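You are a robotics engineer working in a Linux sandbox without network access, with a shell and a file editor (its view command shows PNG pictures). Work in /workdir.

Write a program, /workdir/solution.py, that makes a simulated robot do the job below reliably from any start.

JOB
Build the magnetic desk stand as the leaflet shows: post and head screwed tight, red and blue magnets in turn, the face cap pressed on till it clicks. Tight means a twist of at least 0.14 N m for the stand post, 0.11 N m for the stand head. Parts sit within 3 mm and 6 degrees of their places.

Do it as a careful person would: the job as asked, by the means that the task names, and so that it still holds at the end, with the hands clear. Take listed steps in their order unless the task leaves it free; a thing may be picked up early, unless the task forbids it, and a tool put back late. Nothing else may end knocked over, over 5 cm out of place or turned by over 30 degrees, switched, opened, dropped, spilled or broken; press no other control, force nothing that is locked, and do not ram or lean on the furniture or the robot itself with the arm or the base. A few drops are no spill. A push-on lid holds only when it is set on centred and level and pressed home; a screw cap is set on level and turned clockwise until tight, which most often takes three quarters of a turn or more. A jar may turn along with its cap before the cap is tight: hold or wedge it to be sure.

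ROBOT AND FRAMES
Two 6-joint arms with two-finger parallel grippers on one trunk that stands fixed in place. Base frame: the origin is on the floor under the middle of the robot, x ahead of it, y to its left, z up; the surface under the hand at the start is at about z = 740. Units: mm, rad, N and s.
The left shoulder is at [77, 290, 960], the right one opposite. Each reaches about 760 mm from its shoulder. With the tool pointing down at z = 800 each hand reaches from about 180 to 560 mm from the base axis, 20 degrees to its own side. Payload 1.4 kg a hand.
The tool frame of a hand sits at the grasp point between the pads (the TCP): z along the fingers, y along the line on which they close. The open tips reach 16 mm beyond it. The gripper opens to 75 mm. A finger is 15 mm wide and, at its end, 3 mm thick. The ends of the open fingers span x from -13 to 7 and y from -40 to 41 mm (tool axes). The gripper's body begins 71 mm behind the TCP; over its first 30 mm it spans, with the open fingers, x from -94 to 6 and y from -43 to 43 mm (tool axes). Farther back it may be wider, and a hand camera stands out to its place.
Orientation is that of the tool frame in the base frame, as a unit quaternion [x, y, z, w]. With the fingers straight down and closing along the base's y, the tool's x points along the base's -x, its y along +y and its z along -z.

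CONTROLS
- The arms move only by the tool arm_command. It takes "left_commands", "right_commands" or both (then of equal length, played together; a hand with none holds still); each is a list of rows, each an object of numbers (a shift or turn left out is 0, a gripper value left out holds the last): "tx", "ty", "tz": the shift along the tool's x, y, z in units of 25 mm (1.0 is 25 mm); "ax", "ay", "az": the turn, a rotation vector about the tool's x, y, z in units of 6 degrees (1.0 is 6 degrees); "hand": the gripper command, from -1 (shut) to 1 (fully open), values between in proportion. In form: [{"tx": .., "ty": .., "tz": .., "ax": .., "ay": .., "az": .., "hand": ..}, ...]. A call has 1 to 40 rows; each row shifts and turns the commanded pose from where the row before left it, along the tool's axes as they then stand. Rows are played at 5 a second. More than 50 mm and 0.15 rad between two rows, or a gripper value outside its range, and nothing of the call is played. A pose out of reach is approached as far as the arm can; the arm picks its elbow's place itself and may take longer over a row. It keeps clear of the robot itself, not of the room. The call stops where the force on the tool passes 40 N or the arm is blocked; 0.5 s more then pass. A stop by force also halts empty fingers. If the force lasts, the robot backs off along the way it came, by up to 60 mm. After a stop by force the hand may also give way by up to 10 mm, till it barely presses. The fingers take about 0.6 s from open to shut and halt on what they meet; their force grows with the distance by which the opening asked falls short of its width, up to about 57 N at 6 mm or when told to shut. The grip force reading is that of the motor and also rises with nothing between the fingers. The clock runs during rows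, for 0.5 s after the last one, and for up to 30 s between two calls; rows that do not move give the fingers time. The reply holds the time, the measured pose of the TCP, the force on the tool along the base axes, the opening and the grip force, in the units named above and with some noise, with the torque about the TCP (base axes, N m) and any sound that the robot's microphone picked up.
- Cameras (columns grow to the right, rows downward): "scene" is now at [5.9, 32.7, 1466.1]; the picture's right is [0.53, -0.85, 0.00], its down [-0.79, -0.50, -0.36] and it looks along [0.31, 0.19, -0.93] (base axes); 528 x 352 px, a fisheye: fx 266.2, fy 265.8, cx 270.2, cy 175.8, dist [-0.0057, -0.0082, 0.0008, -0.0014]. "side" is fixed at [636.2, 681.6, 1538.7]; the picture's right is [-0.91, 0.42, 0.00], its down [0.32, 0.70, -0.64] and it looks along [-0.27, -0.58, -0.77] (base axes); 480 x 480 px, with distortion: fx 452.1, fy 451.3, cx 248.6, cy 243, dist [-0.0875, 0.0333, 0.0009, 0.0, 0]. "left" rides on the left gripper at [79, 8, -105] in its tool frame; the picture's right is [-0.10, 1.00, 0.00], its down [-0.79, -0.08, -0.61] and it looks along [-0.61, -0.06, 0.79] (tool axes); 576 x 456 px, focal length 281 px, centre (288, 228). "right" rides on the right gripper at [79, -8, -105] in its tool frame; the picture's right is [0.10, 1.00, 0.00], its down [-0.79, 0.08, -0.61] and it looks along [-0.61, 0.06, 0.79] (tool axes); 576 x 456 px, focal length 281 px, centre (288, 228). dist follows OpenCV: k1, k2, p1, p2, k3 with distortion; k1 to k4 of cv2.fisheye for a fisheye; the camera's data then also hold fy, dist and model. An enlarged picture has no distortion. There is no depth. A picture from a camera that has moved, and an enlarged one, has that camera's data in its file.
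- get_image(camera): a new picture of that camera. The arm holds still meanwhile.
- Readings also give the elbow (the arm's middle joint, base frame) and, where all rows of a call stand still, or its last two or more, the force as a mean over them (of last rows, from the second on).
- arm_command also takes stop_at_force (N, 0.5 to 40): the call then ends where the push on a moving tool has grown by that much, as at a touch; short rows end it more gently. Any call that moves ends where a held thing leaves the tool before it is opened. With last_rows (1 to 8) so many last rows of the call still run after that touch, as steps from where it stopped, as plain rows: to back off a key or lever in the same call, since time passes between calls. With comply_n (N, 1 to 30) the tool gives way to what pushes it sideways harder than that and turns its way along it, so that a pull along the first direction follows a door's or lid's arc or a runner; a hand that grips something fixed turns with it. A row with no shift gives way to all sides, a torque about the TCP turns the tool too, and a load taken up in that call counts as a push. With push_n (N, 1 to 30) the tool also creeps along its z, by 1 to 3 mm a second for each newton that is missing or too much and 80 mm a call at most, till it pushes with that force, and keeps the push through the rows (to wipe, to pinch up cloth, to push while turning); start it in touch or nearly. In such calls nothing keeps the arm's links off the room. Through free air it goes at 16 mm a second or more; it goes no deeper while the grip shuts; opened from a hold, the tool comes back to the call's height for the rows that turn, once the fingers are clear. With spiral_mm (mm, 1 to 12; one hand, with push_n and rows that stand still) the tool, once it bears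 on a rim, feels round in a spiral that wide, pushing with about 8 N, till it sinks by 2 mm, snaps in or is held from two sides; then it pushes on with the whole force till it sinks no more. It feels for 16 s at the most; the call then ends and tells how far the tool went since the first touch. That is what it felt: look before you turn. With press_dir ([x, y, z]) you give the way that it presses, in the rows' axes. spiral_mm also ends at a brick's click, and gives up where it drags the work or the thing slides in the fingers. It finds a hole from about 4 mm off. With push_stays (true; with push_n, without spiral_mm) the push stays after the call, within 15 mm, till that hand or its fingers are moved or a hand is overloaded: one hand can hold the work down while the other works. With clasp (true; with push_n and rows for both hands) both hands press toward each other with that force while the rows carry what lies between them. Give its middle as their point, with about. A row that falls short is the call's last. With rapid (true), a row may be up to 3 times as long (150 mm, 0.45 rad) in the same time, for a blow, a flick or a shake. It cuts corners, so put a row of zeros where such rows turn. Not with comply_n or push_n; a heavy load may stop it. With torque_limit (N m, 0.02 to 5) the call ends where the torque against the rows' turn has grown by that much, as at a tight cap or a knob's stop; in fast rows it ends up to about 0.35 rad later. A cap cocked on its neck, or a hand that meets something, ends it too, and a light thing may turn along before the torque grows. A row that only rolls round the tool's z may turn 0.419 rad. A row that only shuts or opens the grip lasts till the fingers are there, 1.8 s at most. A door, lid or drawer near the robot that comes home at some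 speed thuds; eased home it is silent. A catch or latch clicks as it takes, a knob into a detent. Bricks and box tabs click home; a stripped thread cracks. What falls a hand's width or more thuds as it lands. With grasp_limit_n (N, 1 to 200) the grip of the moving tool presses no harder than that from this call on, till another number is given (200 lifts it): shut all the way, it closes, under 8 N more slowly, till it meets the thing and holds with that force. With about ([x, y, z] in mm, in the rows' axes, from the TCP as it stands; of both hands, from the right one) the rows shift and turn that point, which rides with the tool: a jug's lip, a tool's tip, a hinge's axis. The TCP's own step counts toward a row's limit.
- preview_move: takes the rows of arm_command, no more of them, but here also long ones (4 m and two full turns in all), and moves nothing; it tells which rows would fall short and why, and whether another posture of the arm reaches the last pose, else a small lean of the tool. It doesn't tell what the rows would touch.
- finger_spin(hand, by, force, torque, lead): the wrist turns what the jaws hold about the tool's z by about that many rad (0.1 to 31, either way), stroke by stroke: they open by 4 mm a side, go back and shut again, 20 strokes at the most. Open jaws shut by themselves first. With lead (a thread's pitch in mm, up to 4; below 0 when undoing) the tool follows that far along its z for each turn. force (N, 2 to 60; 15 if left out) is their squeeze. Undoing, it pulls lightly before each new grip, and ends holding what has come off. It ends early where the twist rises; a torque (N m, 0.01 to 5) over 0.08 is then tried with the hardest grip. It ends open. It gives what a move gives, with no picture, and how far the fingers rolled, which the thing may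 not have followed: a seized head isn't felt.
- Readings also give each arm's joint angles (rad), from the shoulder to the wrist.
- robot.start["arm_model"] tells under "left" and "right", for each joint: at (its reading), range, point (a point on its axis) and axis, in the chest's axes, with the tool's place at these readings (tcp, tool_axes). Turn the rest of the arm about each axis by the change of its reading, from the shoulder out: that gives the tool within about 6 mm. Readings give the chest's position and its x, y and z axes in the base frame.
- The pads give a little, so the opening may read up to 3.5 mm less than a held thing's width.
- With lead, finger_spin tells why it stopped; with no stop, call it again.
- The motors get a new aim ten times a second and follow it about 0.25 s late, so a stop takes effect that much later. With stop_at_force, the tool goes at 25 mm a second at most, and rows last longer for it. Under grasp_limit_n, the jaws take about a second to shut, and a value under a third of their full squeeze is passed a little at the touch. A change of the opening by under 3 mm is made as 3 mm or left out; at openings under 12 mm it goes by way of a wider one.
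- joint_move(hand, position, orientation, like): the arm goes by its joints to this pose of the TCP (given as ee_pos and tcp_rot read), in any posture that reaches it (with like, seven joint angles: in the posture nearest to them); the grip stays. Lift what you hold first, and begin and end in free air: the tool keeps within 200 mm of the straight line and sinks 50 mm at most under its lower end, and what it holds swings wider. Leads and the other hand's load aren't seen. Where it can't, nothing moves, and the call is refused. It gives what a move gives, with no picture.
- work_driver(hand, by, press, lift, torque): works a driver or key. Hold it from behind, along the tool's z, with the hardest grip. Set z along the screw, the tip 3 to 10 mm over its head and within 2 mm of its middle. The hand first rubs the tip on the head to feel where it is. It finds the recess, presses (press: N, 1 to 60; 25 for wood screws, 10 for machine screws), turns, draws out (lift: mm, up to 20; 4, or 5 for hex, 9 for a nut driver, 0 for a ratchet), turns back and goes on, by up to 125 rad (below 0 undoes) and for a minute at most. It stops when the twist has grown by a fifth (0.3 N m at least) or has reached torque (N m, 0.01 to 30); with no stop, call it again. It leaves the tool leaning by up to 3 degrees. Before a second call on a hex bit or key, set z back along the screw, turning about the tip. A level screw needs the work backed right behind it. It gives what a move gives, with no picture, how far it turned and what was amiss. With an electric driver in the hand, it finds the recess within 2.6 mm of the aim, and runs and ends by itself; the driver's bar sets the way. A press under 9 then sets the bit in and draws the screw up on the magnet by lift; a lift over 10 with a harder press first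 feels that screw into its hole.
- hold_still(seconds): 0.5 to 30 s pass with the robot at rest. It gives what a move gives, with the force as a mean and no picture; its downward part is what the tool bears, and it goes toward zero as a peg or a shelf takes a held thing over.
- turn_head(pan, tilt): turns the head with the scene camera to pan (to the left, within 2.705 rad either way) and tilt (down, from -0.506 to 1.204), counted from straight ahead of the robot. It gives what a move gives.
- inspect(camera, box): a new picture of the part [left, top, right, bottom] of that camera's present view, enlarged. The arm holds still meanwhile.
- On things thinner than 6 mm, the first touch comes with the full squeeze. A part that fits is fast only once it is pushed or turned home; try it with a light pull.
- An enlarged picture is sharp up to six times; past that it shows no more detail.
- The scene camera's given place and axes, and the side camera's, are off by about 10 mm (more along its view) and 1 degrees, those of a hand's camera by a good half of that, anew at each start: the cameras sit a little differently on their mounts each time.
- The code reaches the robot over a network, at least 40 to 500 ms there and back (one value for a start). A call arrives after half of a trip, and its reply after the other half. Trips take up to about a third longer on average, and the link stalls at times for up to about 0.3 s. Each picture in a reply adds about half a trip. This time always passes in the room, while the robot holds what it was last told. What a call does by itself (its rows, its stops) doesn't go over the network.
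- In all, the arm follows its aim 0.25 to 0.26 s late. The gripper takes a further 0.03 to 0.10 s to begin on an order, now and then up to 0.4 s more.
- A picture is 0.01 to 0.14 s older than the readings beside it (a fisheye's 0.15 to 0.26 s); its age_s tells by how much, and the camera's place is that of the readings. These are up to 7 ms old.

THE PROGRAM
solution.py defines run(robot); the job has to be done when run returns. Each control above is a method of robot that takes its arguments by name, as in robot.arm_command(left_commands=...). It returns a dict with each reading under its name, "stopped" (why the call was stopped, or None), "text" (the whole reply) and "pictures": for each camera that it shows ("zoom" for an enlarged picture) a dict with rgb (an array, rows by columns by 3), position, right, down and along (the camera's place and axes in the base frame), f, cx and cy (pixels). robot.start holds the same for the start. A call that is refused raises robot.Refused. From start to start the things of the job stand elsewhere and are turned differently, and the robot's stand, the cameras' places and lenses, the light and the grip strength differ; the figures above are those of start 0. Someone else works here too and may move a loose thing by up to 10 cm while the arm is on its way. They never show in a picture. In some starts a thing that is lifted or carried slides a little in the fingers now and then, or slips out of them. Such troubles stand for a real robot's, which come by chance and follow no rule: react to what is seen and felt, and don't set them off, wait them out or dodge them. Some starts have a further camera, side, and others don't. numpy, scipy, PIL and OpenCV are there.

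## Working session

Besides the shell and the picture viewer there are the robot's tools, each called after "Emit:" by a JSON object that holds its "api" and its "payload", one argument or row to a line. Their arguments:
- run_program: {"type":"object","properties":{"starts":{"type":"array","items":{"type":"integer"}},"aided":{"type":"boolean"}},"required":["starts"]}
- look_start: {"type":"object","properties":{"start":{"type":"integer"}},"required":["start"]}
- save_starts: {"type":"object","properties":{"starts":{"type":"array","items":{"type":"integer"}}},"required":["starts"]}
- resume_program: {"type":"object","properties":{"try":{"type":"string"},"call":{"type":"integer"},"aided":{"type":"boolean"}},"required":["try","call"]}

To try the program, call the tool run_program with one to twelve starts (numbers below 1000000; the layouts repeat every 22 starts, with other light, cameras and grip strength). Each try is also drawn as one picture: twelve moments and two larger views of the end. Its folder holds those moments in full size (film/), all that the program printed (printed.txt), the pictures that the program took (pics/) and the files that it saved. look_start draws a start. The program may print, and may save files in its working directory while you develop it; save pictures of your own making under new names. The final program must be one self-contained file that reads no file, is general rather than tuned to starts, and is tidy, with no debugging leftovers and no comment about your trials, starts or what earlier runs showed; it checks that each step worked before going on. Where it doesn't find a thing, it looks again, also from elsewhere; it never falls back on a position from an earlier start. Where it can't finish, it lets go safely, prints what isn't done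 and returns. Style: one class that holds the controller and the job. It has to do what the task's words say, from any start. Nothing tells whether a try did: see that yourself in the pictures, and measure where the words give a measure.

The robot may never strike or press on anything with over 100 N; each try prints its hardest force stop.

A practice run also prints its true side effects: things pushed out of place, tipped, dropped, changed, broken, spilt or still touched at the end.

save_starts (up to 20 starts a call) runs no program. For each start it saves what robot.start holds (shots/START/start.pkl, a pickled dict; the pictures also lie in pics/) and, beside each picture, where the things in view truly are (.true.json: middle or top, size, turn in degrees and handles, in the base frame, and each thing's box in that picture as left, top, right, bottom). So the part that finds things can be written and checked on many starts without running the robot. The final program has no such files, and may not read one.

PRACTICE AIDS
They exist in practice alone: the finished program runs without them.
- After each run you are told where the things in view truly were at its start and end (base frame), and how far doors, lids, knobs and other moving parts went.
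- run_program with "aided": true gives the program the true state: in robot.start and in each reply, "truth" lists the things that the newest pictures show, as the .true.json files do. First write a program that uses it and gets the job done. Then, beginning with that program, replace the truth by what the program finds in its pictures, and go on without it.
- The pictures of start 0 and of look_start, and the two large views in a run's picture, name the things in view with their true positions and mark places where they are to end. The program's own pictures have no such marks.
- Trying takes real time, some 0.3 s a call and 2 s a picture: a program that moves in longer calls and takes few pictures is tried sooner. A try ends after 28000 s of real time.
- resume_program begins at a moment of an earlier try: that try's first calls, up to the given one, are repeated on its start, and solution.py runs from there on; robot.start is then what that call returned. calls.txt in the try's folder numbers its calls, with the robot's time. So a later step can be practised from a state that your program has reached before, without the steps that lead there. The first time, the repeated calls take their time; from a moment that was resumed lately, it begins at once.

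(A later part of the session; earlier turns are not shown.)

```bash
cd /workdir && cat src/40_survey.py
```

```text
    # ------------------------------------------------------------ taking stock

    def level_under(self, points):
        """The height of what lies under each point: the table, the mat or the stand."""
        points = np.asarray(points, float)
        on_pallet = np.all(np.abs(apply(inverse(self.pallet), points)[..., :2]) < PALLET, axis=-1)
        level = np.where(on_pallet, MAT, TABLE)
        for part in self.parts:
            if part["built"] and part["kind"] in DECKS:
                radius, height = DECKS[part["kind"]]
                over = np.linalg.norm((points - part["pose"][:3, 3])[..., :2], axis=-1) < radius
                level = np.where(over & (points[..., 2] > part["pose"][2, 3]), part["pose"][2, 3] + height, level)
        return level

    def overview(self):
        """A sharp view of the pallet and the table around it through the head's camera."""
        self.withdraw()
        self.robot.turn_head(pan=0.0, tilt=1.0)
        self.now = self.robot.hold_still(seconds=0.5)
        whole = self.robot.get_image(camera="scene")["pictures"]["scene"]
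        rough, source = unbent(whole, self.given_pose(whole))
        pallet, _ = mat_outline(rough)
        pictures = []
        for y in (-310, 0, 310):
            px = project(rough, apply(pallet, corners((-215, y - 175, -12), (280, y + 175, -12))))
            px = cv2.remap(source, px[None].astype(np.float32), None, cv2.INTER_LINEAR, borderMode=cv2.BORDER_REPLICATE)[0]
            pictures.append(self.zoom("scene", np.r_[px.min(0).clip(0), np.minimum(px.max(0), self.optics["scene"][1])]))
        view = stitched(pictures, self.given_pose(pictures[0]), apply(pallet, corners((-215, -480, -12), (280, 480, -12))))

        pallet, mask = mat_outline(view)
        patch = {**view, "lab": 50 * blurred(np.dstack([mask] * 3), 1.0)}
        seen, _, share = fit_shape(patch, MAT_SHAPE, pallet, (pallet, spread(30, 30, 30, 3, 3, 3)), (20, 12, 8, 5, 3, 2))
        if share < 0.5:
            raise Trouble("the pallet is not seen")
        if self.pallet is None:
            self.pallet = frame((*pallet[:2, 3], MAT), rot_z(heading(seen[:3, 0])))
        view["pose"] = self.pallet @ inverse(seen) @ view["pose"]
        return view

    def find_bench(self, view):
        poses = [self.pallet @ frame((215, 30, -12), rot_z(a * DEG)) for a in np.arange(-16, 17, 1.0)]
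        fits = [fit_shape(view, LEAFLET, shifted(T, shift), (shifted(T, shift), spread(9, 9, 1, 0.5, 3, 2)))
                for T, shift in scan_shape(view, LEAFLET, poses, lattice((60, 170, 0), 4), 3, 5)]
        leaflet, _, share = max(fits, key=lambda fit: fit[2])
        boxes = (((-210, -900, -300), (700, 900, -12)), ((-PALLET[0], -PALLET[1], -12), (*PALLET, 0)))
        self.bench = [hull(apply(self.pallet, corners(*box))) for box in boxes]
        self.bench += [prism(4, MAT, MAT + 11, *apply(self.pallet, peg)[:2]) for peg in PEGS]
        self.leaflet = apply(leaflet if share > 0.4 else poses[16], LEAFLET_BULK)
        self.bench.append(hull(self.leaflet))

    def by_colour(self, view, kind, pixel, ignored):
        """Fits of a coloured part at each patch of its colour."""
        fits = []
        for px in colour_spots(colour_mask(view, kind) & (1 - ignored), part_balls(kind)[:, 0].max() / pixel)[:6]:
            ray = view["pose"][:3, 3] + np.outer(np.arange(0, 1400, 1.0), sight(view, px))
            point = ray[np.argmax(ray[:, 2] < self.level_under(ray) + 6)] - 6 * UP
            poses = [shifted(T, point) for T in sum(rests(kind), [])]
            fits.append(find_shape(view, SHAPES[kind], poses, 3, spread(4, 4, 1, 2, 2, 20), slack=1))
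        return fits

    def by_edges(self, view, kind, poses, pixel, ignored):
        """Fits of a part where the edges of some of its poses match best, anywhere on or around the pallet."""
        for rim in RIMS if kind == "post" else ():
            ignored = ignored | silhouette(view, apply(self.pallet, rim))
        shape, maps = SHAPES[kind], edge_maps(view, 2) * (1 - ignored)
        places = apply(self.pallet, lattice(REGION, 3 * pixel) + (35, 0, 40))
        places = np.r_[places, (places + 200 * UP)[self.level_under(places + 200 * UP) > self.level_under(places)]]
        places[:, 2] = self.level_under(places)
        px = project(view, places + 10 * UP).astype(int)
        shown = (px >= 0).all(1) & (px < ignored.shape[::-1]).all(1)
        side = int(70 / pixel)
        busy = np.sort([cv2.blur(m, (side, side)) for m in maps[::2]], 0)[3]
        places = places[shown][busy[px[shown, 1], px[shown, 0]] > 0.035]
        cells, guesses = np.round((places - MAT * UP) / 110) @ (1, 100, 10000), []
        for cell in np.unique(cells):
            middle = places[cells == cell].mean(0)
            guesses += best_shifts({**view, "screens": []}, maps, shape, [shifted(T, middle) for T in poses],
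                                   places[cells == cell] - middle, 20 / pixel, 2)
        poses = [shifted(T, shift) for _, T, shift in sorted(guesses, key=lambda g: -g[0])[:12 * STOCK[kind]]]
        return [fit_shape(view, shape, T, (T, spread(6, 6, 4, 6, 6, 15)), (7, 5, 4, 3, 2, 2)) for T in poses]

    def credible(self, view, kind, T, ignored):
        """Whether a fit lies where a part could, shows for the most part, and has not proved false twice."""
        middle = middle_of(kind, T)
        px = np.clip(project(view, middle).astype(int)[::-1], 0, np.subtract(ignored.shape, 1))
        near = np.all(np.abs(apply(inverse(self.pallet), middle) - (35, 0, 0))[:2] < np.add(REGION[:2], 10))
        shown, whole = (len(seen_edges(v, SHAPES[kind], T)[0]) for v in (view, {**view, "screens": []}))
        misses = [p for p in self.misses if p["kind"] == kind and np.linalg.norm(middle_of(kind, p["pose"]) - middle) < 15]
        return near and not ignored[tuple(px)] and shown > 0.45 * whole and len(misses) < 2

    def spot(self, view, kind, count, pixel, ignored):
        """Up to count poses at which a wide view shows a part of this kind, outside the ignored pixels."""
        def best(fits, least):
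            found = []
            for T, _, share in sorted(fits, key=lambda fit: -fit[2]):
                apart = [np.linalg.norm(middle_of(kind, T) - middle_of(kind, P)) for P in found]
                apart += [np.linalg.norm(middle_of(kind, T) - middle_of(kind, p["pose"])) / 2 for p in self.built(kind)]
                if share > least and min(apart, default=99) > 9 and self.credible(view, kind, T, ignored):
                    found.append(T)
            return found[:count]

        if kind in COLOURS:
            return best(self.by_colour(view, kind, pixel, ignored), 0.3)
        upright, askew = rests(kind)
        fits = self.by_edges(view, kind, upright, pixel, ignored)
        if sum(not self.on_stand(T) for T in best(fits, CLEAR_SHARE[kind])) < count:
            fits += self.by_edges(view, kind, askew, pixel, ignored)
        return best(fits, 0.75 * CLEAR_SHARE[kind])

    def take_stock(self, view):
        """Note where the loose parts lie that a wide view shows. Those it does not show keep their last places."""
        pixel = np.linalg.norm(on_level(view, np.array(view["lab"].shape[1::-1]) / 2, MAT) - view["pose"][:3, 3]) / view["f"]
        gaudy = np.max([colour_mask(view, colour) for colour in ("red", "blue", "ring")], 0)
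        blank = (view["lab"][..., 0] < 0.5).astype(np.uint8)
        ignored = silhouette(view, self.leaflet) | patches(gaudy, pixel) | grown(blank, 4)
        for part in self.parts:
            if part["built"] and part["kind"] in COLOURS:
                ignored |= grown(silhouette(view, part_points(part["kind"], part["pose"])), 4 / pixel)
        self.screened(view, *self.loose())
        for kind, count in STOCK.items():
            count -= len(self.built(kind))
            poses = self.spot(self.view_for(kind, view), kind, count, pixel, ignored) if count else []
            unseen = [p for p in self.loose(kind)
                      if all(np.linalg.norm(middle_of(kind, p["pose"]) - middle_of(kind, T)) > 25 for T in poses)]
            self.parts = [p for p in self.parts if p["built"] or p["kind"] != kind]
            charted = kind in COLOURS and "hand" not in view      # the head's camera places these more truly than an arm
            found = [{"kind": kind, "pose": self.settled(view, kind, T), "built": False, "charted": charted} for T in poses]
            self.parts += (found + unseen)[:count]
            for T in poses if kind in ("foot", "cover", "head", "cap") else ():
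                ignored |= silhouette(view, part_points(kind, T))

    def loose(self, kind=None):
        return [p for p in self.parts if not p["built"] and kind in (None, p["kind"])]

    def built(self, kind=None):
        return [p for p in self.parts if p["built"] and kind in (None, p["kind"])]

    def settled(self, view, kind, T):
        """A pose that was seen, made level if it nearly is, and moved along the line of sight till the part rests."""
        ray = middle_of(kind, T) - view["pose"][:3, 3]
        for axis in range(3 if kind == "ballast" else 1):
            if abs(T[2, 2 - axis]) > math.cos(7 * DEG):
                T = turned(T, rot_between(T[:3, 2 - axis] * np.sign(T[2, 2 - axis]), UP), middle_of(kind, T))
        if kind != "ballast" and abs(T[2, 2]) < math.sin(12 * DEG):
            T = turned(T, rot_between(T[:3, 2], T[:3, 2] * (1, 1, 0)), middle_of(kind, T))
        points = part_points(kind, T)
        inward = 5 * unit((middle_of(kind, T) - points) * (1, 1, 0))
        gap = (points[:, 2] - self.level_under(points + inward + 4 * UP)).min()
        ray[2] = min(ray[2], -0.6 * math.hypot(*ray[:2]))
        return shifted(T, -ray * gap / ray[2]) if abs(gap) < 14 else T

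    def survey(self):
        """Find the stand and the loose parts with the head's camera."""
        view = self.overview()
        if self.foot:
            with contextlib.suppress(Trouble):      # the hand's camera checks it again before it is touched
                self.see_stand(view, self.foot, 110)
        else:
            self.find_bench(view)
        self.take_stock(view)
        if not self.foot:
            if not self.loose("foot"):
                raise Trouble("the foot is not seen")
            self.foot = self.loose("foot")[0]
            self.foot["built"] = True

    def search(self, kind):
        """Look for a part that the head's camera does not show, through the hands' cameras."""
        behind = self.foot["pose"][:3, 3] + (70, 0, 0)
        looks = [(behind, hand, swing * SIDE[hand]) for swing in (-20, -50) for hand in SIDE]
        for x, y in ((130, -220), (130, 220), (-80, 0), (-80, -250), (-80, 250), (130, -400), (130, 400)):
            looks.append((apply(self.pallet, (x, y, 0)), "left" if y > 0 else "right", 0))
        for place, hand, swing in sorted(looks, key=lambda look: look[1] not in self.out):
            a = self.stance(hand, place, 320, swing * DEG, 0)
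            if a is not None:
                self.travel(hand, a, width=75)
                self.take_stock(self.look(hand, place[None], 140))
                if self.loose(kind):
                    return
        raise Trouble("no %s is found" % kind)
```

```bash
cd /workdir && cat src/25_find.py src/15_parts.py
```

```text
# ---------------------------------------------------------------- finding things in a wide view

def resting(kind, R):
    """The pose of a part turned by R that lies on the plane z = 0 with its middle over the origin."""
    points = part_balls(kind)[:, :3]
    x, y, _ = R @ (0, 0, points[:, 2].max() / 2)
    return frame((-x, -y, -(points @ R.T)[:, 2].min()), R)


@functools.lru_cache(maxsize=None)
def rests(kind):
    """The poses in which a part may lie: the upright ones, and those on its side or askew."""
    def around(count, degrees, tilt=0.0, spin=0):
        return [resting(kind, rot_z(k * degrees / count * DEG) @ rot_y(tilt * DEG) @ rot_z(spin * DEG))
                for k in range(count)]

    upright = around(*{"foot": (12, 180), "ballast": (18, 180), "head": (4, 60)}.get(kind, (1, 0)))
    if kind == "head":
        return upright, around(12, 360, 36.5) + around(12, 360, 36.5, 30) + around(6, 360, 16) + around(6, 360, 16, 30)
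    askew = {"foot": (0, 0), "ballast": (18, 180, 90), "post": (48, 360, 90), "cover": (8, 360, 14), "cap": (8, 360, 16)}
    return upright, around(*askew.get(kind, (9, 180, 90)))


def middle_of(kind, T):
    return apply(T, (0, 0, part_balls(kind)[:, 2].max() / 2))


def colour_mask(view, colour):
    low, high, least = COLOURS[colour]
    a, b = view["lab"][..., 1], view["lab"][..., 2]
    hue = np.degrees(np.arctan2(b, a))
    return (((hue - low) % 360 < high - low) & (np.hypot(a, b) > least)).astype(np.uint8)


def silhouette(view, points):
    mask = np.zeros(view["lab"].shape[:2], np.uint8)
    return cv2.fillConvexPoly(mask, cv2.convexHull(project(view, points).clip(-1e4, 1e4).astype(np.int32)), 1)


def blurred(mask, sigma):
    return cv2.GaussianBlur(mask.astype(np.float32), (0, 0), sigma)


def patches(mask, pixel):
    """Where a colour covers more than a few small parts could."""
    return grown((blurred(mask, 22 / pixel) > 0.22).astype(np.uint8), 14 / pixel)


def colour_spots(mask, radius):
    """The middles of round patches of about that radius (px), the fullest first."""
    fill = blurred(mask, 0.6 * radius)
    spots = []
    while fill.max() > 0.35 and len(spots) < 12:
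        spots.append(cv2.minMaxLoc(fill)[3])
        cv2.circle(fill, spots[-1], int(1.75 * radius), 0, -1)
    return spots


def mat_outline(view):
    """The green mat's pose, roughly, from its patch of colour."""
    _, labels, stats, _ = cv2.connectedComponentsWithStats(colour_mask(view, "mat"))
    if len(stats) < 2:
        raise Trouble("the pallet is not seen")
    mask = labels == 1 + np.argmax(stats[1:, cv2.CC_STAT_AREA])
    rim = cv2.convexHull(np.argwhere(mask)[:, ::-1])[:, 0]
    middle, size, degrees = cv2.minAreaRect(on_level(view, rim, MAT)[:, :2].astype(np.float32))
    if np.abs(np.sort(size) / 2 / PALLET - 1).max() > 0.2:
        raise Trouble("the pallet is not seen")
    return frame((*middle, MAT), rot_z(wrap((degrees + 90 * (size[0] > size[1])) * DEG, math.pi))), mask


def unbent(picture, pose):
    """A fisheye picture as a plain view."""
    height, width = picture["rgb"].shape[:2]
    lens = np.array([[picture["f"], 0, picture["cx"]], [0, picture.get("fy", picture["f"]), picture["cy"]], [0, 0, 1]])
    plain = np.array([[picture["f"], 0, width], [0, picture["f"], height], [0, 0, 1]])
    grid = cv2.fisheye.initUndistortRectifyMap(lens, np.array(picture["dist"], float), np.eye(3), plain,
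                                               (2 * width, 2 * height), cv2.CV_32FC1)
    rgb = cv2.remap(picture["rgb"], *grid, cv2.INTER_LINEAR)
    return make_view({"rgb": rgb, "f": picture["f"], "cx": width, "cy": height}, pose), np.dstack(grid)


def stitched(pictures, pose, points):
    """Enlarged pictures from one standpoint, joined into one view that shows the points."""
    f = 1.15 * np.linalg.norm(points.mean(0) - pose[:3, 3])
    px = project({"pose": pose, "f": f, "centre": np.zeros(2)}, points)
    centre, size = -px.min(0), tuple(np.ptp(px, axis=0).astype(int))
    total, weight = 0, 1e-6
    for picture in pictures:
        scale = f / picture["f"]
        shift = centre - 0.5 - scale * (np.array([picture["cx"], picture["cy"]]) - 0.5)
        warp = np.c_[scale * np.eye(2), shift]
        inside = np.pad(np.ones(np.subtract(picture["rgb"].shape[:2], 4), np.uint8), 2)
        share = cv2.warpAffine(cv2.distanceTransform(inside, cv2.DIST_C, 3), warp, size)[..., None] ** 2
        total = total + share * cv2.warpAffine(picture["rgb"], warp, size, flags=cv2.INTER_CUBIC)
        weight = weight + share
    return make_view({"rgb": (total / weight).round().astype(np.uint8), "f": f, "cx": centre[0], "cy": centre[1]}, pose)

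# ---------------------------------------------------------------- the parts and the gripper

def turned_shape(rims, walls, body, near=(), far=(), holes=(), lines=(), exact=False):
    """A round part: its rims (z, r), some of which show only on the near or the far side, the walls whose
    sides show (r, z0, z1), its bulk (r, z0, z1) and its holes (x, y, z, r)."""
    circles = [(0, 0, z, r, half) for half, group in ((0, rims), (1, near), (-1, far)) for z, r in group]
    return dict(circles=circles + [(*hole, 0) for hole in holes], walls=walls, lines=lines, exact=exact,
                solids=[prism(*b) for b in body])


POCKETS = [(18.12 * math.cos(a), 18.12 * math.sin(a)) for a in np.arange(6) * math.pi / 3]
SEATS = {"ballast": [(23, 0), (-23, 0)], "red": POCKETS[::2], "blue": POCKETS[1::2]}
MAGNET = turned_shape([(12, 5.2), (11.15, 6), (0.75, 6), (0, 5.2)], [(6, 1, 11)], [(6, 0.9, 11), (5, 0, 12)])
SHAPES = {
    "foot": turned_shape([(8.2, 50), (0, 50), (18.2, 8.9), (8.2, 8.9), (54.3, 3)], [(4, 18, 52), (8.9, 8, 18)],
                         [(50, 0, 8), (8.9, 8, 18), (4, 18, 52.5)],
                         lines=rectangle(10.75, 27.75, 8.2, 23) + rectangle(10.75, 27.75, 8.2, -23), exact=True),
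    "ballast": dict(lines=rectangle(9.5, 26.7, 14.9) + rectangle(9.8, 26.8, 0.4),
                    solids=[hull(corners((-9.7, -26.7, 0), (9.7, 26.7, 14.3)))]),
    "cover": turned_shape([(0, 50), (24.6, 12.5), (13, 12.5), (24.6, 5.1)], [(12.5, 13, 24)],
                          [(50, 0.2, 10), (48.8, 9, 12.6), (12.3, 12, 24.3)], near=[(13, 48.8)], far=[(12.65, 49.45)]),
    "ring": turned_shape([(10, 11.33), (9.33, 12), (0.67, 12), (9.33, 4.57)], [(12, 1, 9)], [(12, 0.7, 9.3)]),
    "post": turned_shape([(84.3, 9.8), (0, 10), (94.6, 3)], [(10, 0, 83), (4, 85, 92)],
                         [(10, 0.2, 83.8), (3.9, 83, 93.3)]),
    "head": turned_shape([(23, 26.5), (19.05, 29.5), (19.05, 26.5), (14.45, 29.5), (0, 10)], [],
                         [(26.5, 19.3, 22.9), (29.5, 14.7, 18.8), (10, 0, 15)],
                         holes=[(x, y, 23, 6.48) for x, y in POCKETS], exact=True),
    "red": MAGNET,
    "blue": MAGNET,
    "cap": turned_shape([(0, 29.5)], [(29.5, 0, 13)], [(29.5, 0.2, 13), (26.5, 0, 15.7)],
                        near=[(12, 29.5), (14.9, 26.8)], far=[(16, 26.8), (14.7, 29.4)]),
}
BERTH = prism(34, 10, 36)       # kept free around the head, since a touch up there tips the stand
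MAT_SHAPE = dict(lines=rectangle(PALLET[0] - 4, PALLET[1] - 4, 0), exact=True)
RIMS = [corners((s * (PALLET[0] - 6), -PALLET[1], -12), (s * (PALLET[0] + 2), PALLET[1], 0)) for s in (-1, 1)]
RIMS += [corners((-PALLET[0], s * (PALLET[1] - 6), -12), (PALLET[0], s * (PALLET[1] + 2), 0)) for s in (-1, 1)]
RIMS += [corners((-216, -500, -14), (-202, 500, -12))]
LEAFLET = dict(lines=[((0, -210, 3), (0, 210, 3))] + [((0, y, 3), (45, y, 65)) for y in (-210, 210)])
LEAFLET_BULK = np.array([(x, y, z) for y in (-215, 215) for x, z in ((-4, 0), (-4, 5), (185, 270), (250, 0))], float)


def finger_point(width, side, x, z, depth=1.0):
    """A point of a finger in the tool frame; depth runs from its pad (0) to its back (1)."""
    thickness = 2.9 + 0.178 * (16 - z) + 0.25 * min(max(-14 - z, 0), 35)
    return x, side * (width / 2 + depth * thickness), z


def finger_back(z):
    return -4 - 0.886 * (16 - z)


def finger_shape(width):
    """The edges of both fingertips that the hand's camera sees against the mat."""
    lines = []
    for side in (-1, 1):
        ends = (((7, 15.3, 1), (7, -12, 1)), ((7, 16.25, 0.27), (7, 16.25, 0.9)), ((7, 16, 0), (-4, 16, 0)),
                ((-4, 16, 0), (finger_back(0), 0, 0)))
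        lines += [[finger_point(width, side, *end) for end in pair] for pair in ends]
    return dict(lines=lines, exact=True)


def finger_solids(width):
    return [hull([finger_point(width - 0.6, side, x, z, depth) for z in zs for x in (7.3, finger_back(z) - 0.3)
                  for depth in (0, 1.2)]) for side in (-1, 1) for zs in ((16.5, -14), (-14, -71))]


@functools.lru_cache(maxsize=None)
def gripper_balls(width):
    """Balls (x, y, z, r) in the tool frame that cover the fingers, the gripper's body and its camera."""
    balls = []
    for z, step, r in [(z, 3, 0) for z in (16, 13, 10, 7, 4)] + [(z, 7, 1) for z in (0, -6, -12, -20)] + \
                      [(z, 14, 4) for z in (-32, -45, -58)]:
        for x in np.linspace(7, finger_back(z), int((7 - finger_back(z)) / step) + 2):
            balls += [(*finger_point(width, side, x, z, depth), r) for side in (-1, 1) for depth in (0, 1)]
    balls += [(*p, 12) for p in lattice((45, 36, 18), 18 - 1e-6) + (-42, 0, -99)]
    balls += [(-97, y, -72, 12) for y in (-30, -10, 10, 30)]
    balls += [(x, y, z, 16) for x, z in ((82, -108), (55, -116), (28, -120), (0, -124)) for y in (-8, 8)]
    balls += [(-TOOL[0], 0, z, 33) for z in (-120, -145, -170, -195)]
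    return np.array(balls)


@functools.lru_cache(maxsize=None)
def part_balls(kind):
    points, _ = outline(SHAPES[kind], np.array([500.0, 0, 0]), 8)
    return np.c_[points, np.zeros(len(points))]


def moved_balls(T, balls):
    return np.c_[apply(T, balls[:, :3]), balls[:, 3]]


def gaps(balls, solids):
    """The least room between some balls and each of some convex solids; above 30 mm it is only an estimate."""
    points = np.ascontiguousarray(balls[:, :3].T)
    low, high = (balls[:, :3] - balls[:, 3:]).min(0), (balls[:, :3] + balls[:, 3:]).max(0)
    rough = [(s[:, :3] @ (low + high) / 2 - np.abs(s[:, :3]) @ (high - low) / 2 - s[:, 3]).max() for s in solids]
    return np.array([far if far > 30 else ((s[:, :3] @ points - s[:, 3:]).max(0) - balls[:, 3]).min()
                     for s, far in zip(solids, rough)])


def clearance(balls, solids):
    return gaps(balls, solids).min(initial=1e3)


def part_points(kind, T):
    return apply(T, part_balls(kind)[:, :3])


def span_of(kind):
    return part_balls(kind)[:, :2].max()


def grip_pose(kind, yaw, pitch, height=None):
    """Where the tool holds a part, in the part's axes."""
    R, height = tool_axes(yaw, pitch), GRIPS[kind].height if height is None else height
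    lowest = min((R @ (x, 0, 16))[2] for x in (-4, 7))
    x, y, _ = R @ (1.5 + 3.5 * pitch, 0, 16)
    ahead = (GRIPS[kind].middle - height - 2) * math.tan(pitch - 20 * DEG) if kind == "head" else 0
    return frame(rot_z(yaw) @ (ahead, 0, height - lowest) - (x, y, 0), R)


def tipped(kind, pose, yaw, lean):
    """A part standing at pose, tipped over its lower edge about the line on which a grip at yaw closes."""
    edge = rot_z(yaw) @ (np.sign(lean) * part_balls(kind)[:, 0].max(), 0, 0)
    return pose @ turned(np.eye(4), rot_z(yaw) @ rot_y(lean) @ rot_z(-yaw), edge)


def namings(kind, pose):
    """A part that looks the same upside down has two poses. Returns those that are not head down."""
    poses = [pose]
    if kind in ("ballast", "ring", "red", "blue"):
        poses.append(turned(pose, rot_exp(pose[:3, 1] * math.pi), middle_of(kind, pose)))
    return [T for T in poses if T[2, 2] > -0.5]


def like(kind, pose, old):
    """Of the poses that describe the same lie of a part, the one nearest to old."""
    pose = max(namings(kind, pose) or [pose], key=lambda T: T[:3, 2] @ old[:3, 2])
    period = {"ballast": math.pi, "head": math.pi / 3}.get(kind, 1e-6)
    turn = heading((pose[:3, :3].T @ rot_between(old[:3, 2], pose[:3, 2]) @ old[:3, :3])[:, 0])
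    return pose @ frame(R=rot_z(turn - wrap(turn, period)))
```

```bash
cd /workdir && cat src/50_pick.py
```

```text
    # ------------------------------------------------------------ choosing a grip

    def awkwardness(self, hand, T, width, solids):
        """How tight the room is around the tool at T and above it, how strained the arm and how poor its view."""
        a = self.solve(hand, T)
        if not self.within_reach(hand, a, 0.12, width):
            return math.inf
        for head in () if self.on_stand(T, 40) else self.built("head"):
            solids = solids + placed([BERTH], head["pose"])
        balls = moved_balls(T, arm_balls(hand, a, width))
        room = gaps(np.vstack([balls + (0, 0, lift, 0) for lift in (0, 12, 30, 60, 110)]), solids)
        if room.min() < -0.5:
            return math.inf
        strain = np.maximum(np.r_[1.0 - a[2], a[2] - 2.45, np.abs(a[3:]) - (1.25, 0.9, 1.5), 3 * (T[2, 2] + 0.72)], 0)
        eye = (T @ self.lens[hand])[:3, 3]
        blind = hidden(0.35 * eye + 0.65 * apply(T, [TIPS]), eye, BODY + [s for s, r in zip(solids, room) if r < 60])[0]
        unlucky = sum(np.linalg.norm(offset(T, P) / np.repeat((120, 0.6), 3)) < 1 for P in self.mishaps)
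        return float(np.sum(np.maximum(7 - room, 0) ** 2) / 4 + 100 * strain @ strain + 2 * (a[4] ** 2 + a[5] ** 2) +
                     40 * blind + 3 * unlucky ** 2)

    def best_turn(self, hand, kind, pose, pitch, width, solids, lean=0.0):
        """The least awkward of the grips around a part at pose: its cost and its yaw.

        With lean, the part is tipped by that much about the line on which the fingers close."""
        yaws = np.arange(0, 360, 180 if kind == "ballast" else 10) * DEG
        grips = [tipped(kind, pose, yaw, lean) @ grip_pose(kind, yaw, pitch) for yaw in yaws]
        return min((self.awkwardness(hand, T, width, solids), yaw) for T, yaw in zip(grips, yaws))

    def plan(self, part, seat, leans=(0,)):
        """The best way to take a part and set it at seat."""
        kind, grip = part["kind"], GRIPS[part["kind"]]
        there = self.obstacles([part])
        best = Way(math.inf, part)
        for degrees, hand, pose in itertools.product(sorted(range(-60, 66, 5), key=lambda d: abs(d - 10)), SIDE,
                                                     namings(kind, part["pose"])):
            pitch, cost = degrees * DEG, ((degrees - 10) / 9) ** 2 + (hand not in self.out)
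            cost += (max(degrees - 40, 0) / 2) ** 2 * self.on_stand(seat)     # a flat hand slides a part off its guide
            if cost < best.cost:
                here = there + placed(SHAPES[kind]["solids"], pose)
                more, yaw = self.best_turn(hand, kind, pose, pitch, grip.width + 2 * grip.play, here)
                cost += more
            for lean in np.sign(pitch) * np.radians(leans) if cost < best.cost else ():
                more, final = self.best_turn(hand, kind, seat, pitch, grip.width + 4, there, lean)
                if cost + more + 40 * lean ** 2 < best.cost:
                    turn = frame(R=rot_z(final - yaw))
                    best = Way(cost + more + 40 * lean ** 2, part, pose, hand, grip_pose(kind, yaw, pitch),
                               tipped(kind, seat, final, lean) @ turn, seat @ turn)
        return best

    def plan_relay(self, part, seat):
        """The best way to stand a part up on the mat, rated by the harder of that and of taking it on to its seat."""
        kind, best = part["kind"], Way(math.inf, part)
        hands = sorted(SIDE, key=lambda h: np.linalg.norm(seat[:3, 3] - arm_base(h)))
        for spot in (spot for hand in hands for spot in self.free_spots(hand, span_of(kind) + 8)[::9][:8]):
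            way = self.plan(part, frame(spot), LEANS.get(kind, (0,)))
            if way.cost - 25 < best.cost:       # it takes less skill than putting a part in
                cost = max(way.cost - 25, self.plan({**part, "pose": way.rest}, seat).cost)
                best = way._replace(cost=cost) if cost < best.cost else best
            if best.cost < AWKWARD:
                break
        return best

    def grip_from_above(self, part):
        """The least awkward grip across a part that has fallen over: its cost, the hand and the tool's pose."""
        kind, grip, pose = part["kind"], GRIPS[part["kind"]], part["pose"]
        under, solids = apply(pose, (0, 0, grip.middle)) - grip.middle * UP, self.obstacles()
        yaws = range(0, 360, 15 if SHAPES[kind] is MAGNET else 180)
        best = math.inf, None, None
        for slide, yaw, pitch, hand in itertools.product((0, -3, 3, -6, -8, -10, -12), yaws, range(-40, 45, 5), SIDE):
            cost = slide ** 2 / 5 + wrap(yaw, 90) ** 2 / 70 + abs(pitch) / 10
            if cost < best[0]:
                T = frame(under, rot_z(heading(pose[:3, 2]) + yaw * DEG)) @ frame((slide, 0, 0))
                T = T @ grip_pose(kind, 0, pitch * DEG, min(grip.height, grip.middle - 3.5))
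                cost += self.awkwardness(hand, T, grip.width + 2 * grip.play, solids)
                best = (cost, hand, T) if cost < best[0] else best
        return best

    def plan_shift(self, part):
        """The best way to lift a part that has fallen over as it lies, and lay it down where it can be stood up."""
        kind, grip, pose, best = part["kind"], GRIPS[part["kind"]], part["pose"], Way(math.inf, part)
        cost, hand, T = self.grip_from_above(part)
        if hand is None:
            return best
        hold, middle, solids = inverse(pose) @ T, middle_of(kind, pose), self.obstacles()
        under = np.r_[middle[:2], part_points(kind, pose)[:, 2].min()]
        for spot, turn in itertools.product(self.free_spots(hand, span_of(kind) + 30)[::9][:4], (0, 45, -45, 90, -90)):
            goal = shifted(turned(pose, rot_z(turn * DEG), middle), spot - under)
            both = cost + self.awkwardness(hand, goal @ hold, grip.width + 12, solids)
            if max(both - 25, AWKWARD) < best.cost:
                both = max(both, self.plan({**part, "pose": goal}, frame(spot), LEANS.get(kind, (0,))).cost)
                best = Way(both - 25, part, pose, hand, hold, goal, goal) if both - 25 < best.cost else best
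        return best

    def detour(self, direct, seat):
        """A way over the mat that is much less awkward than the direct way to a seat, or None."""
        way = self.plan_relay(direct.part, seat)
        if tilt_of(direct.part["pose"]) > 25 * DEG:
            shift = self.plan_shift(direct.part)
            way = shift if shift.cost < way.cost - 15 else way
        return way if way.cost < direct.cost - 15 else None

    # ------------------------------------------------------------ picking up and setting down

    def see_part(self, hand, part, doubt):
        """Measure a loose part's pose through the hand's camera. From afar it was hard to tell how a small one lies."""
        kind, shape, old = part["kind"], SHAPES[part["kind"]], part["pose"]
        under = middle_of(kind, old) * (1, 1, 0) + UP * part_points(kind, old)[:, 2].min()
        others = [shifted(T, under) for T in sum(rests(kind), []) if kind in COLOURS and doubt > 10]
        view = self.screened(self.look(hand, part_points(kind, old), doubt + 4), part)
        fits = [find_shape(self.view_for(kind, view), shape, poses, doubt, spread(doubt, doubt, 4, 5, 5, 10))
                for poses in ([old], others) if poses]
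        seen, info, share = max(fits, key=lambda fit: fit[2] + 0.05 * (fit is fits[0]))
        if share < LEAST_SHARE[kind]:
            self.parts = [p for p in self.parts if p is not part]
            self.misses.append(part)
            raise Trouble("the %s is not where it was" % kind)
        moved = middle_of(kind, seen) - middle_of(kind, old)
        if part.pop("charted", False) and np.linalg.norm(moved) < 7:
            seen = self.learn(view, seen, info, shifted(seen, -moved), (1.5, 1.5, 1.5, 90, 90, 90))
        rest = self.settled(view, kind, seen)
        if self.on_stand(old) or not 0 < abs(rest[2, 3] - seen[2, 3]) < 7:
            rest = seen
        elif abs(rest[2, 2]) > 0.9999:
            seen = self.learn(view, seen, info, rest, (50, 50, 0.5, 0.6, 0.6, 90))
            rest = self.settled(view, kind, seen)
            rest = fit_shape(self.screened(view, part), shape, seen, (rest, spread(9, 9, 0.6, 0.3, 0.3, 9)), (4, 3, 2))[0]
        else:
            rest = shifted(rest, (seen[:3, 3] - rest[:3, 3]) / 2)
        part["pose"] = like(kind, rest, old)

    def see_held(self, hand, doubt, also=np.zeros((0, 3))):
        """Measure how the held part lies in the fingers, where it may have slid. Returns the view."""
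        part = self.held
        shape, held = SHAPES[part["kind"]], self.tool(hand) @ part["grasp"]
        points = np.r_[part_points(part["kind"], held), also]
        view = self.screened(self.look(hand, points[np.abs(points[:, 2] - held[2, 3]) < 70], max(doubt, 4)), part)
        turn = np.kron(np.eye(2), part["grasp"][:3, :3])
        seen, _, share = find_shape(view, shape, [held], doubt, turn.T @ spread(1.0, 0.3, 0.7, 0.7, 2, 0.7) @ turn)
        slid, _, more = find_shape(view, shape, [held], 8, turn.T @ spread(4, 0.3, 4, 1, 8, 1) @ turn, deep=6)
        if max(share, more) < min(LEAST_SHARE[part["kind"]] + 0.05, 0.35):
            raise Trouble("the %s is not seen in the hand" % part["kind"])
        part["grasp"] = inverse(self.tool(hand)) @ (slid if more > share + 0.08 else seen)
        return view

    def on_stand(self, pose, within=30):
        return self.foot is not None and np.linalg.norm((pose - self.foot["pose"])[:2, 3]) < within

    def approach(self, way):
        """Hover over a part and look at it; tells whether it lies so that the planned grip still fits."""
        part, hand = way.part, way.hand
        kind, grip = part["kind"], GRIPS[part["kind"]]
        part["pose"] = way.pose
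        self.travel(hand, self.above(hand, way.pose @ way.hold, TIPS, self.rise_over(way)), max(grip.width + 2 * grip.play, 40))
        self.see_part(hand, part, 14)
        return (np.linalg.norm(offset(way.pose, part["pose"])[3:]) < 12 * DEG and
                self.awkwardness(hand, part["pose"] @ way.hold, grip.width + 2 * grip.play, self.obstacles()) < math.inf)

    @staticmethod
    def rise_over(way):
        """How far over its grip the tool has to be for the fingertips to be well clear of the part."""
        kind, pose = way.part["kind"], way.part["pose"]
        return part_points(kind, pose)[:, 2].max() - apply(pose @ way.hold, TIPS)[2] + 20

    def pick(self, way):
        part, hand = way.part, way.hand
        kind, grip = part["kind"], GRIPS[part["kind"]]

        def goal(lift=0.0):
            return shifted(part["pose"] @ way.hold, lift * UP)

        over = self.rise_over(way) - 10
        self.steer(hand, self.above(hand, goal(), TIPS, over), pace=10, width=grip.width + 2 * grip.play)
        self.trim(hand, goal(over), TIPS, 1.2, 4.0)
        self.glide(hand, goal(2), TIPS)
        self.see_part(hand, part, 4)
        self.trim(hand, goal(), TIPS, 0.7, 1.0)
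        self.set_jaws(hand, 0, grip.squeeze)
        if not -4.5 < self.opening(hand) - grip.width < (1.5 if way.rest[2, 2] > 0.99 else 5):
            self.misses.append(part)
            raise Trouble("the fingers did not close on the %s" % kind)
        grasp = inverse(self.tool(hand)) @ part["pose"]
        middle = apply(grasp, (0, 0, grip.middle))
        across = grasp[:3, 1] * np.sign(grasp[1, 1]) if kind == "ballast" else np.cross(grasp[:3, 2], np.cross((0, 1, 0), grasp[:3, 2]))
        part["grasp"] = shifted(turned(grasp, rot_between(across, (0, 1, 0)), middle), (0, -middle[1], 0))
        self.held = part
        self.glide(hand, shifted(self.tool(hand), (60 if self.on_stand(way.pose) else 25) * UP), TIPS)

    def let_go(self, hand, play, rise):
        part = self.held
        part["pose"] = self.tool(hand) @ part["grasp"]
        self.play(hand, [self.slack(hand)], rest=1)
        self.set_jaws(hand, GRIPS[part["kind"]].width + 2 * play)
        self.held = None
        self.glide(hand, shifted(self.tool(hand), rise * UP), TIPS)

    def set_down(self, hand, goal, rest):
        """Put the held part on the mat at goal and let it go, to come to rest."""
        part = self.held
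        self.travel(hand, self.above(hand, goal @ inverse(part["grasp"]), TIPS, 22))
        with contextlib.suppress(Trouble):      # it has to be put down even if it is not made out
            self.see_held(hand, 6)
        T = goal @ inverse(part["grasp"])
        self.steer(hand, self.above(hand, T, TIPS, 15), pace=10)
        self.glide(hand, shifted(T, -4 * UP), TIPS, 4, touching=True)
        self.let_go(hand, 6, np.ptp(part_points(part["kind"], goal)[:, 2]) + 15)
        part["pose"] = shifted(rest, (part["pose"] - goal)[:3, 3] * (1, 1, 0))

    def relay(self, way):
        if way.hand and self.approach(way):
            self.pick(way)
            self.set_down(way.hand, way.goal, way.rest)

    def hover(self, place, swing=0.0):
        """Bring the camera of the nearest hand that can do so over a place. Returns that hand."""
        for hand in sorted(SIDE, key=lambda h: np.linalg.norm(place - arm_base(h))):
            a = self.stance(hand, place, 170, swing, 0)
            if a is not None:
                self.travel(hand, a, 75)
                return hand
        raise Trouble("no hand can look there")

    def fetch(self, step):
        """Take up a part for a step. Returns the hand, the part's guide, and its seat on that guide."""
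        for swing in np.radians((0, 40, -40) * 3):
            if not self.loose(step.kind):
                self.search(step.kind)
            (guide, seat), ways = self.seat_for(step), []
            for part in sorted(self.loose(step.kind), key=lambda p: np.linalg.norm(p["pose"][:3, 3] - guide["pose"][:3, 3])):
                if all(way.cost > 6 for way in ways):
                    ways.append(self.plan(part, guide["pose"] @ seat))
            way = min(ways, key=lambda w: w.cost)
            detours = (self.detour(w, guide["pose"] @ seat) for w in ways if w.cost == way.cost > AWKWARD)
            detour = next(filter(None, detours), None)
            if detour:
                self.relay(detour)
            elif way.cost == math.inf:
                self.see_part(self.hover(middle_of(step.kind, way.part["pose"]), swing), way.part, 14)
            elif self.approach(way):
                self.pick(way)
                return way.hand, guide, inverse(guide["pose"]) @ way.goal
        raise Trouble("the %s cannot be taken" % step.kind)

    # ------------------------------------------------------------ putting in

    def see_stand(self, view, guide, doubt, but=None, leaning=False):
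        """Measure a built-in part's pose. The stand is loose on the mat, so all of it is taken to have moved along.

        An arm that is leaning on the stand bends, so that the camera's height is less sure."""
        old, shown = guide["pose"], [p for p in self.built() if p is not but]
        stand = joined([(SHAPES[p["kind"]], inverse(old) @ p["pose"]) for p in shown])
        firm = spread(1, 1, 3, 0.5, 0.5, 3) if leaning else spread(doubt / 2, doubt / 2, 0.8, 0.3, 0.3, 3)
        poses = [shifted(old, -bend * UP) for bend in ((0, 1.5, 3) if leaning else (0,))]
        pose, _, share = find_shape(self.screened(view, *shown), stand, poses, doubt, firm)
        if doubt > 50 or share < (0.7 if guide["kind"] == "head" else 0.45):
            turns = [pose @ frame(R=rot_z(a * DEG)) for a in (range(0, 360, 8) if doubt > 50 else range(-25, 31, 5))]
            other, _, more = find_shape(view, stand, turns, min(doubt + 8, 25), firm)
            pose, share = (other, more) if more > share + 0.08 else (pose, share)
        if share < 0.35:
            raise Trouble("the stand is not seen")
        move = frame((*pose[:2, 3], 0), rot_z(offset(old, pose)[5])) @ frame((*-old[:2, 3], 0))
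        for part in self.built():
            part["pose"] = move @ part["pose"]
        return fit_shape(self.screened(view, guide), SHAPES[guide["kind"]], pose,
                         (pose, spread(0.5, 0.5, 0.5, 0.2, 0.2, 1)), (3, 2))[0]

    def watch(self, hand, guide, seat, doubt, leaning=False):
        """Look at the held part and at the part it goes onto. Returns the seat, given on that part, as it is seen."""
        view = self.see_held(hand, doubt, part_points(guide["kind"], guide["pose"]))
        return self.see_stand(view, guide, doubt + 5, leaning=leaning) @ seat

    def insert(self, hand, step, guide, seat):
        """Lower the held part into or onto its guide, till it is in by more than a chamfer."""
        part = self.held
        at = guide["pose"] @ seat

        def goal(height, aside=0.0):
            away = unit((at[:3, 3] - (self.tool(hand) @ self.lens[hand])[:3, 3]) * (1, 1, 0))
            return shifted(at @ frame((0, 0, height)) @ inverse(part["grasp"]), aside * away)

        def tip():
            return part["grasp"][:3, 3]

        self.travel(hand, self.above(hand, goal(step.entry), tip(), step.clear + 14 - step.entry))
        at = self.watch(hand, guide, seat, 6)
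        stood = guide["pose"][:3, 3]
        for aside in (0, -0.8, 0.6):      # the camera judges distance least well
            self.glide(hand, goal(step.hover), tip())
            self.trim(hand, goal(step.entry), tip(), 0.6)
            at = self.watch(hand, guide, seat, 2)
            self.trim(hand, goal(step.entry - 0.5, aside), tip(), 0.25)
            self.sink(hand, self.height_over(hand, goal(step.entry - 9), tip()))
            for _ in range(3):
                at = self.watch(hand, guide, seat, 2, leaning=True)
                height = self.height_over(hand, goal(0), tip())
                astray = np.linalg.norm(offset(at, self.tool(hand) @ part["grasp"])[:2])
                if height < step.inside and astray < step.inside + 1:
                    return at
                if astray > 5:
                    break
                self.wiggle(hand, goal(0), tip(), max(height - step.inside + 0.5, 1.6))
                if self.height_over(hand, goal(0), tip()) > max(height - 1.5, step.inside):
                    break
            self.glide(hand, shifted(self.tool(hand), (22 + max(step.entry - height, 0)) * UP), TIPS)
            at = self.watch(hand, guide, seat, 6)
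            if np.linalg.norm(guide["pose"][:3, 3] - stood) > 12:
                break
        raise Trouble("the %s does not go in" % part["kind"])

    def seat_for(self, step):
        """The part that guides a step's part, and the first of its seats that is still free."""
        (guide,), taken = self.built(step.guide), [p["seat"][:2, 3] for p in self.built(step.kind)]
        free = [xy for xy in SEATS.get(step.kind, [(0, 0)]) if all(np.linalg.norm(xy - other) > 9 for other in taken)]
        return guide, frame((*free[0], step.height))

    def sits(self, hand, part, guide, seat, within=2.0):
        """Tell whether a part that was let go has come to lie in its seat."""
        kind, shape = part["kind"], SHAPES[part["kind"]]
        part["pose"] = guide["pose"] @ seat
        points = np.r_[part_points(kind, part["pose"]), part_points(guide["kind"], guide["pose"])]
        view = self.look(hand, points[np.abs(points[:, 2] - part["pose"][2, 3]) < 70], 6)
        at = self.see_stand(view, guide, 7, part) @ seat
        poses = [at @ frame((0, 0, rise)) for rise in (0, 3, 6, 9)]
        fits = [fit_shape(self.screened(view, part), shape, T, (T, spread(1, 1, 1.5, 2, 2, 5)), (7, 5, 3, 2)) for T in poses]
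        seen, _, share = max(fits, key=lambda fit: fit[2] + 0.04 * (fit is fits[0]))
        askew, _, more = find_shape(view, shape, poses[1:2], 10, spread(6, 6, 4, 10, 10, 10))
        seen, share = (askew, more) if more > share + 0.15 else (seen, share)
        part["pose"] = guide["pose"] @ seat @ inverse(at) @ seen
        miss, ray = seen[:3, 3] - at[:3, 3], unit(at[:3, 3] - view["pose"][:3, 3])
        return share > 0.35 and np.linalg.norm(miss - 0.7 * ray * (miss @ ray)) < within and tilt_of(inverse(at) @ seen) < 5 * DEG

    def confirm(self, hand, part, guide, seat, within=2.0):
        """Make sure that a part is in its seat; if it does not seem so, look again from other sides."""
        for swing in (None, 35, -35):
            a = swing and self.stance(hand, (guide["pose"] @ seat)[:3, 3], 170, swing * DEG, 15 * DEG)
            if a is not None:
                self.travel(hand, a, 60)
            if self.sits(hand, part, guide, seat, within):
                return
        raise Trouble("the %s does not sit right" % part["kind"])

    def place(self, step):
        hand, guide, seat = self.fetch(step)
        part, self.clicked = self.held, False
        at = self.insert(hand, step, guide, seat)
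        self.glide(hand, at @ frame((0, 0, -3)) @ inverse(part["grasp"]), part["grasp"][:3, 3], 4, touching=True)
        self.let_go(hand, 4, 25)
        self.confirm(hand, part, guide, seat, 2 if step.kind in COLOURS else 2.6)
        part["built"], part["seat"] = True, seat
```

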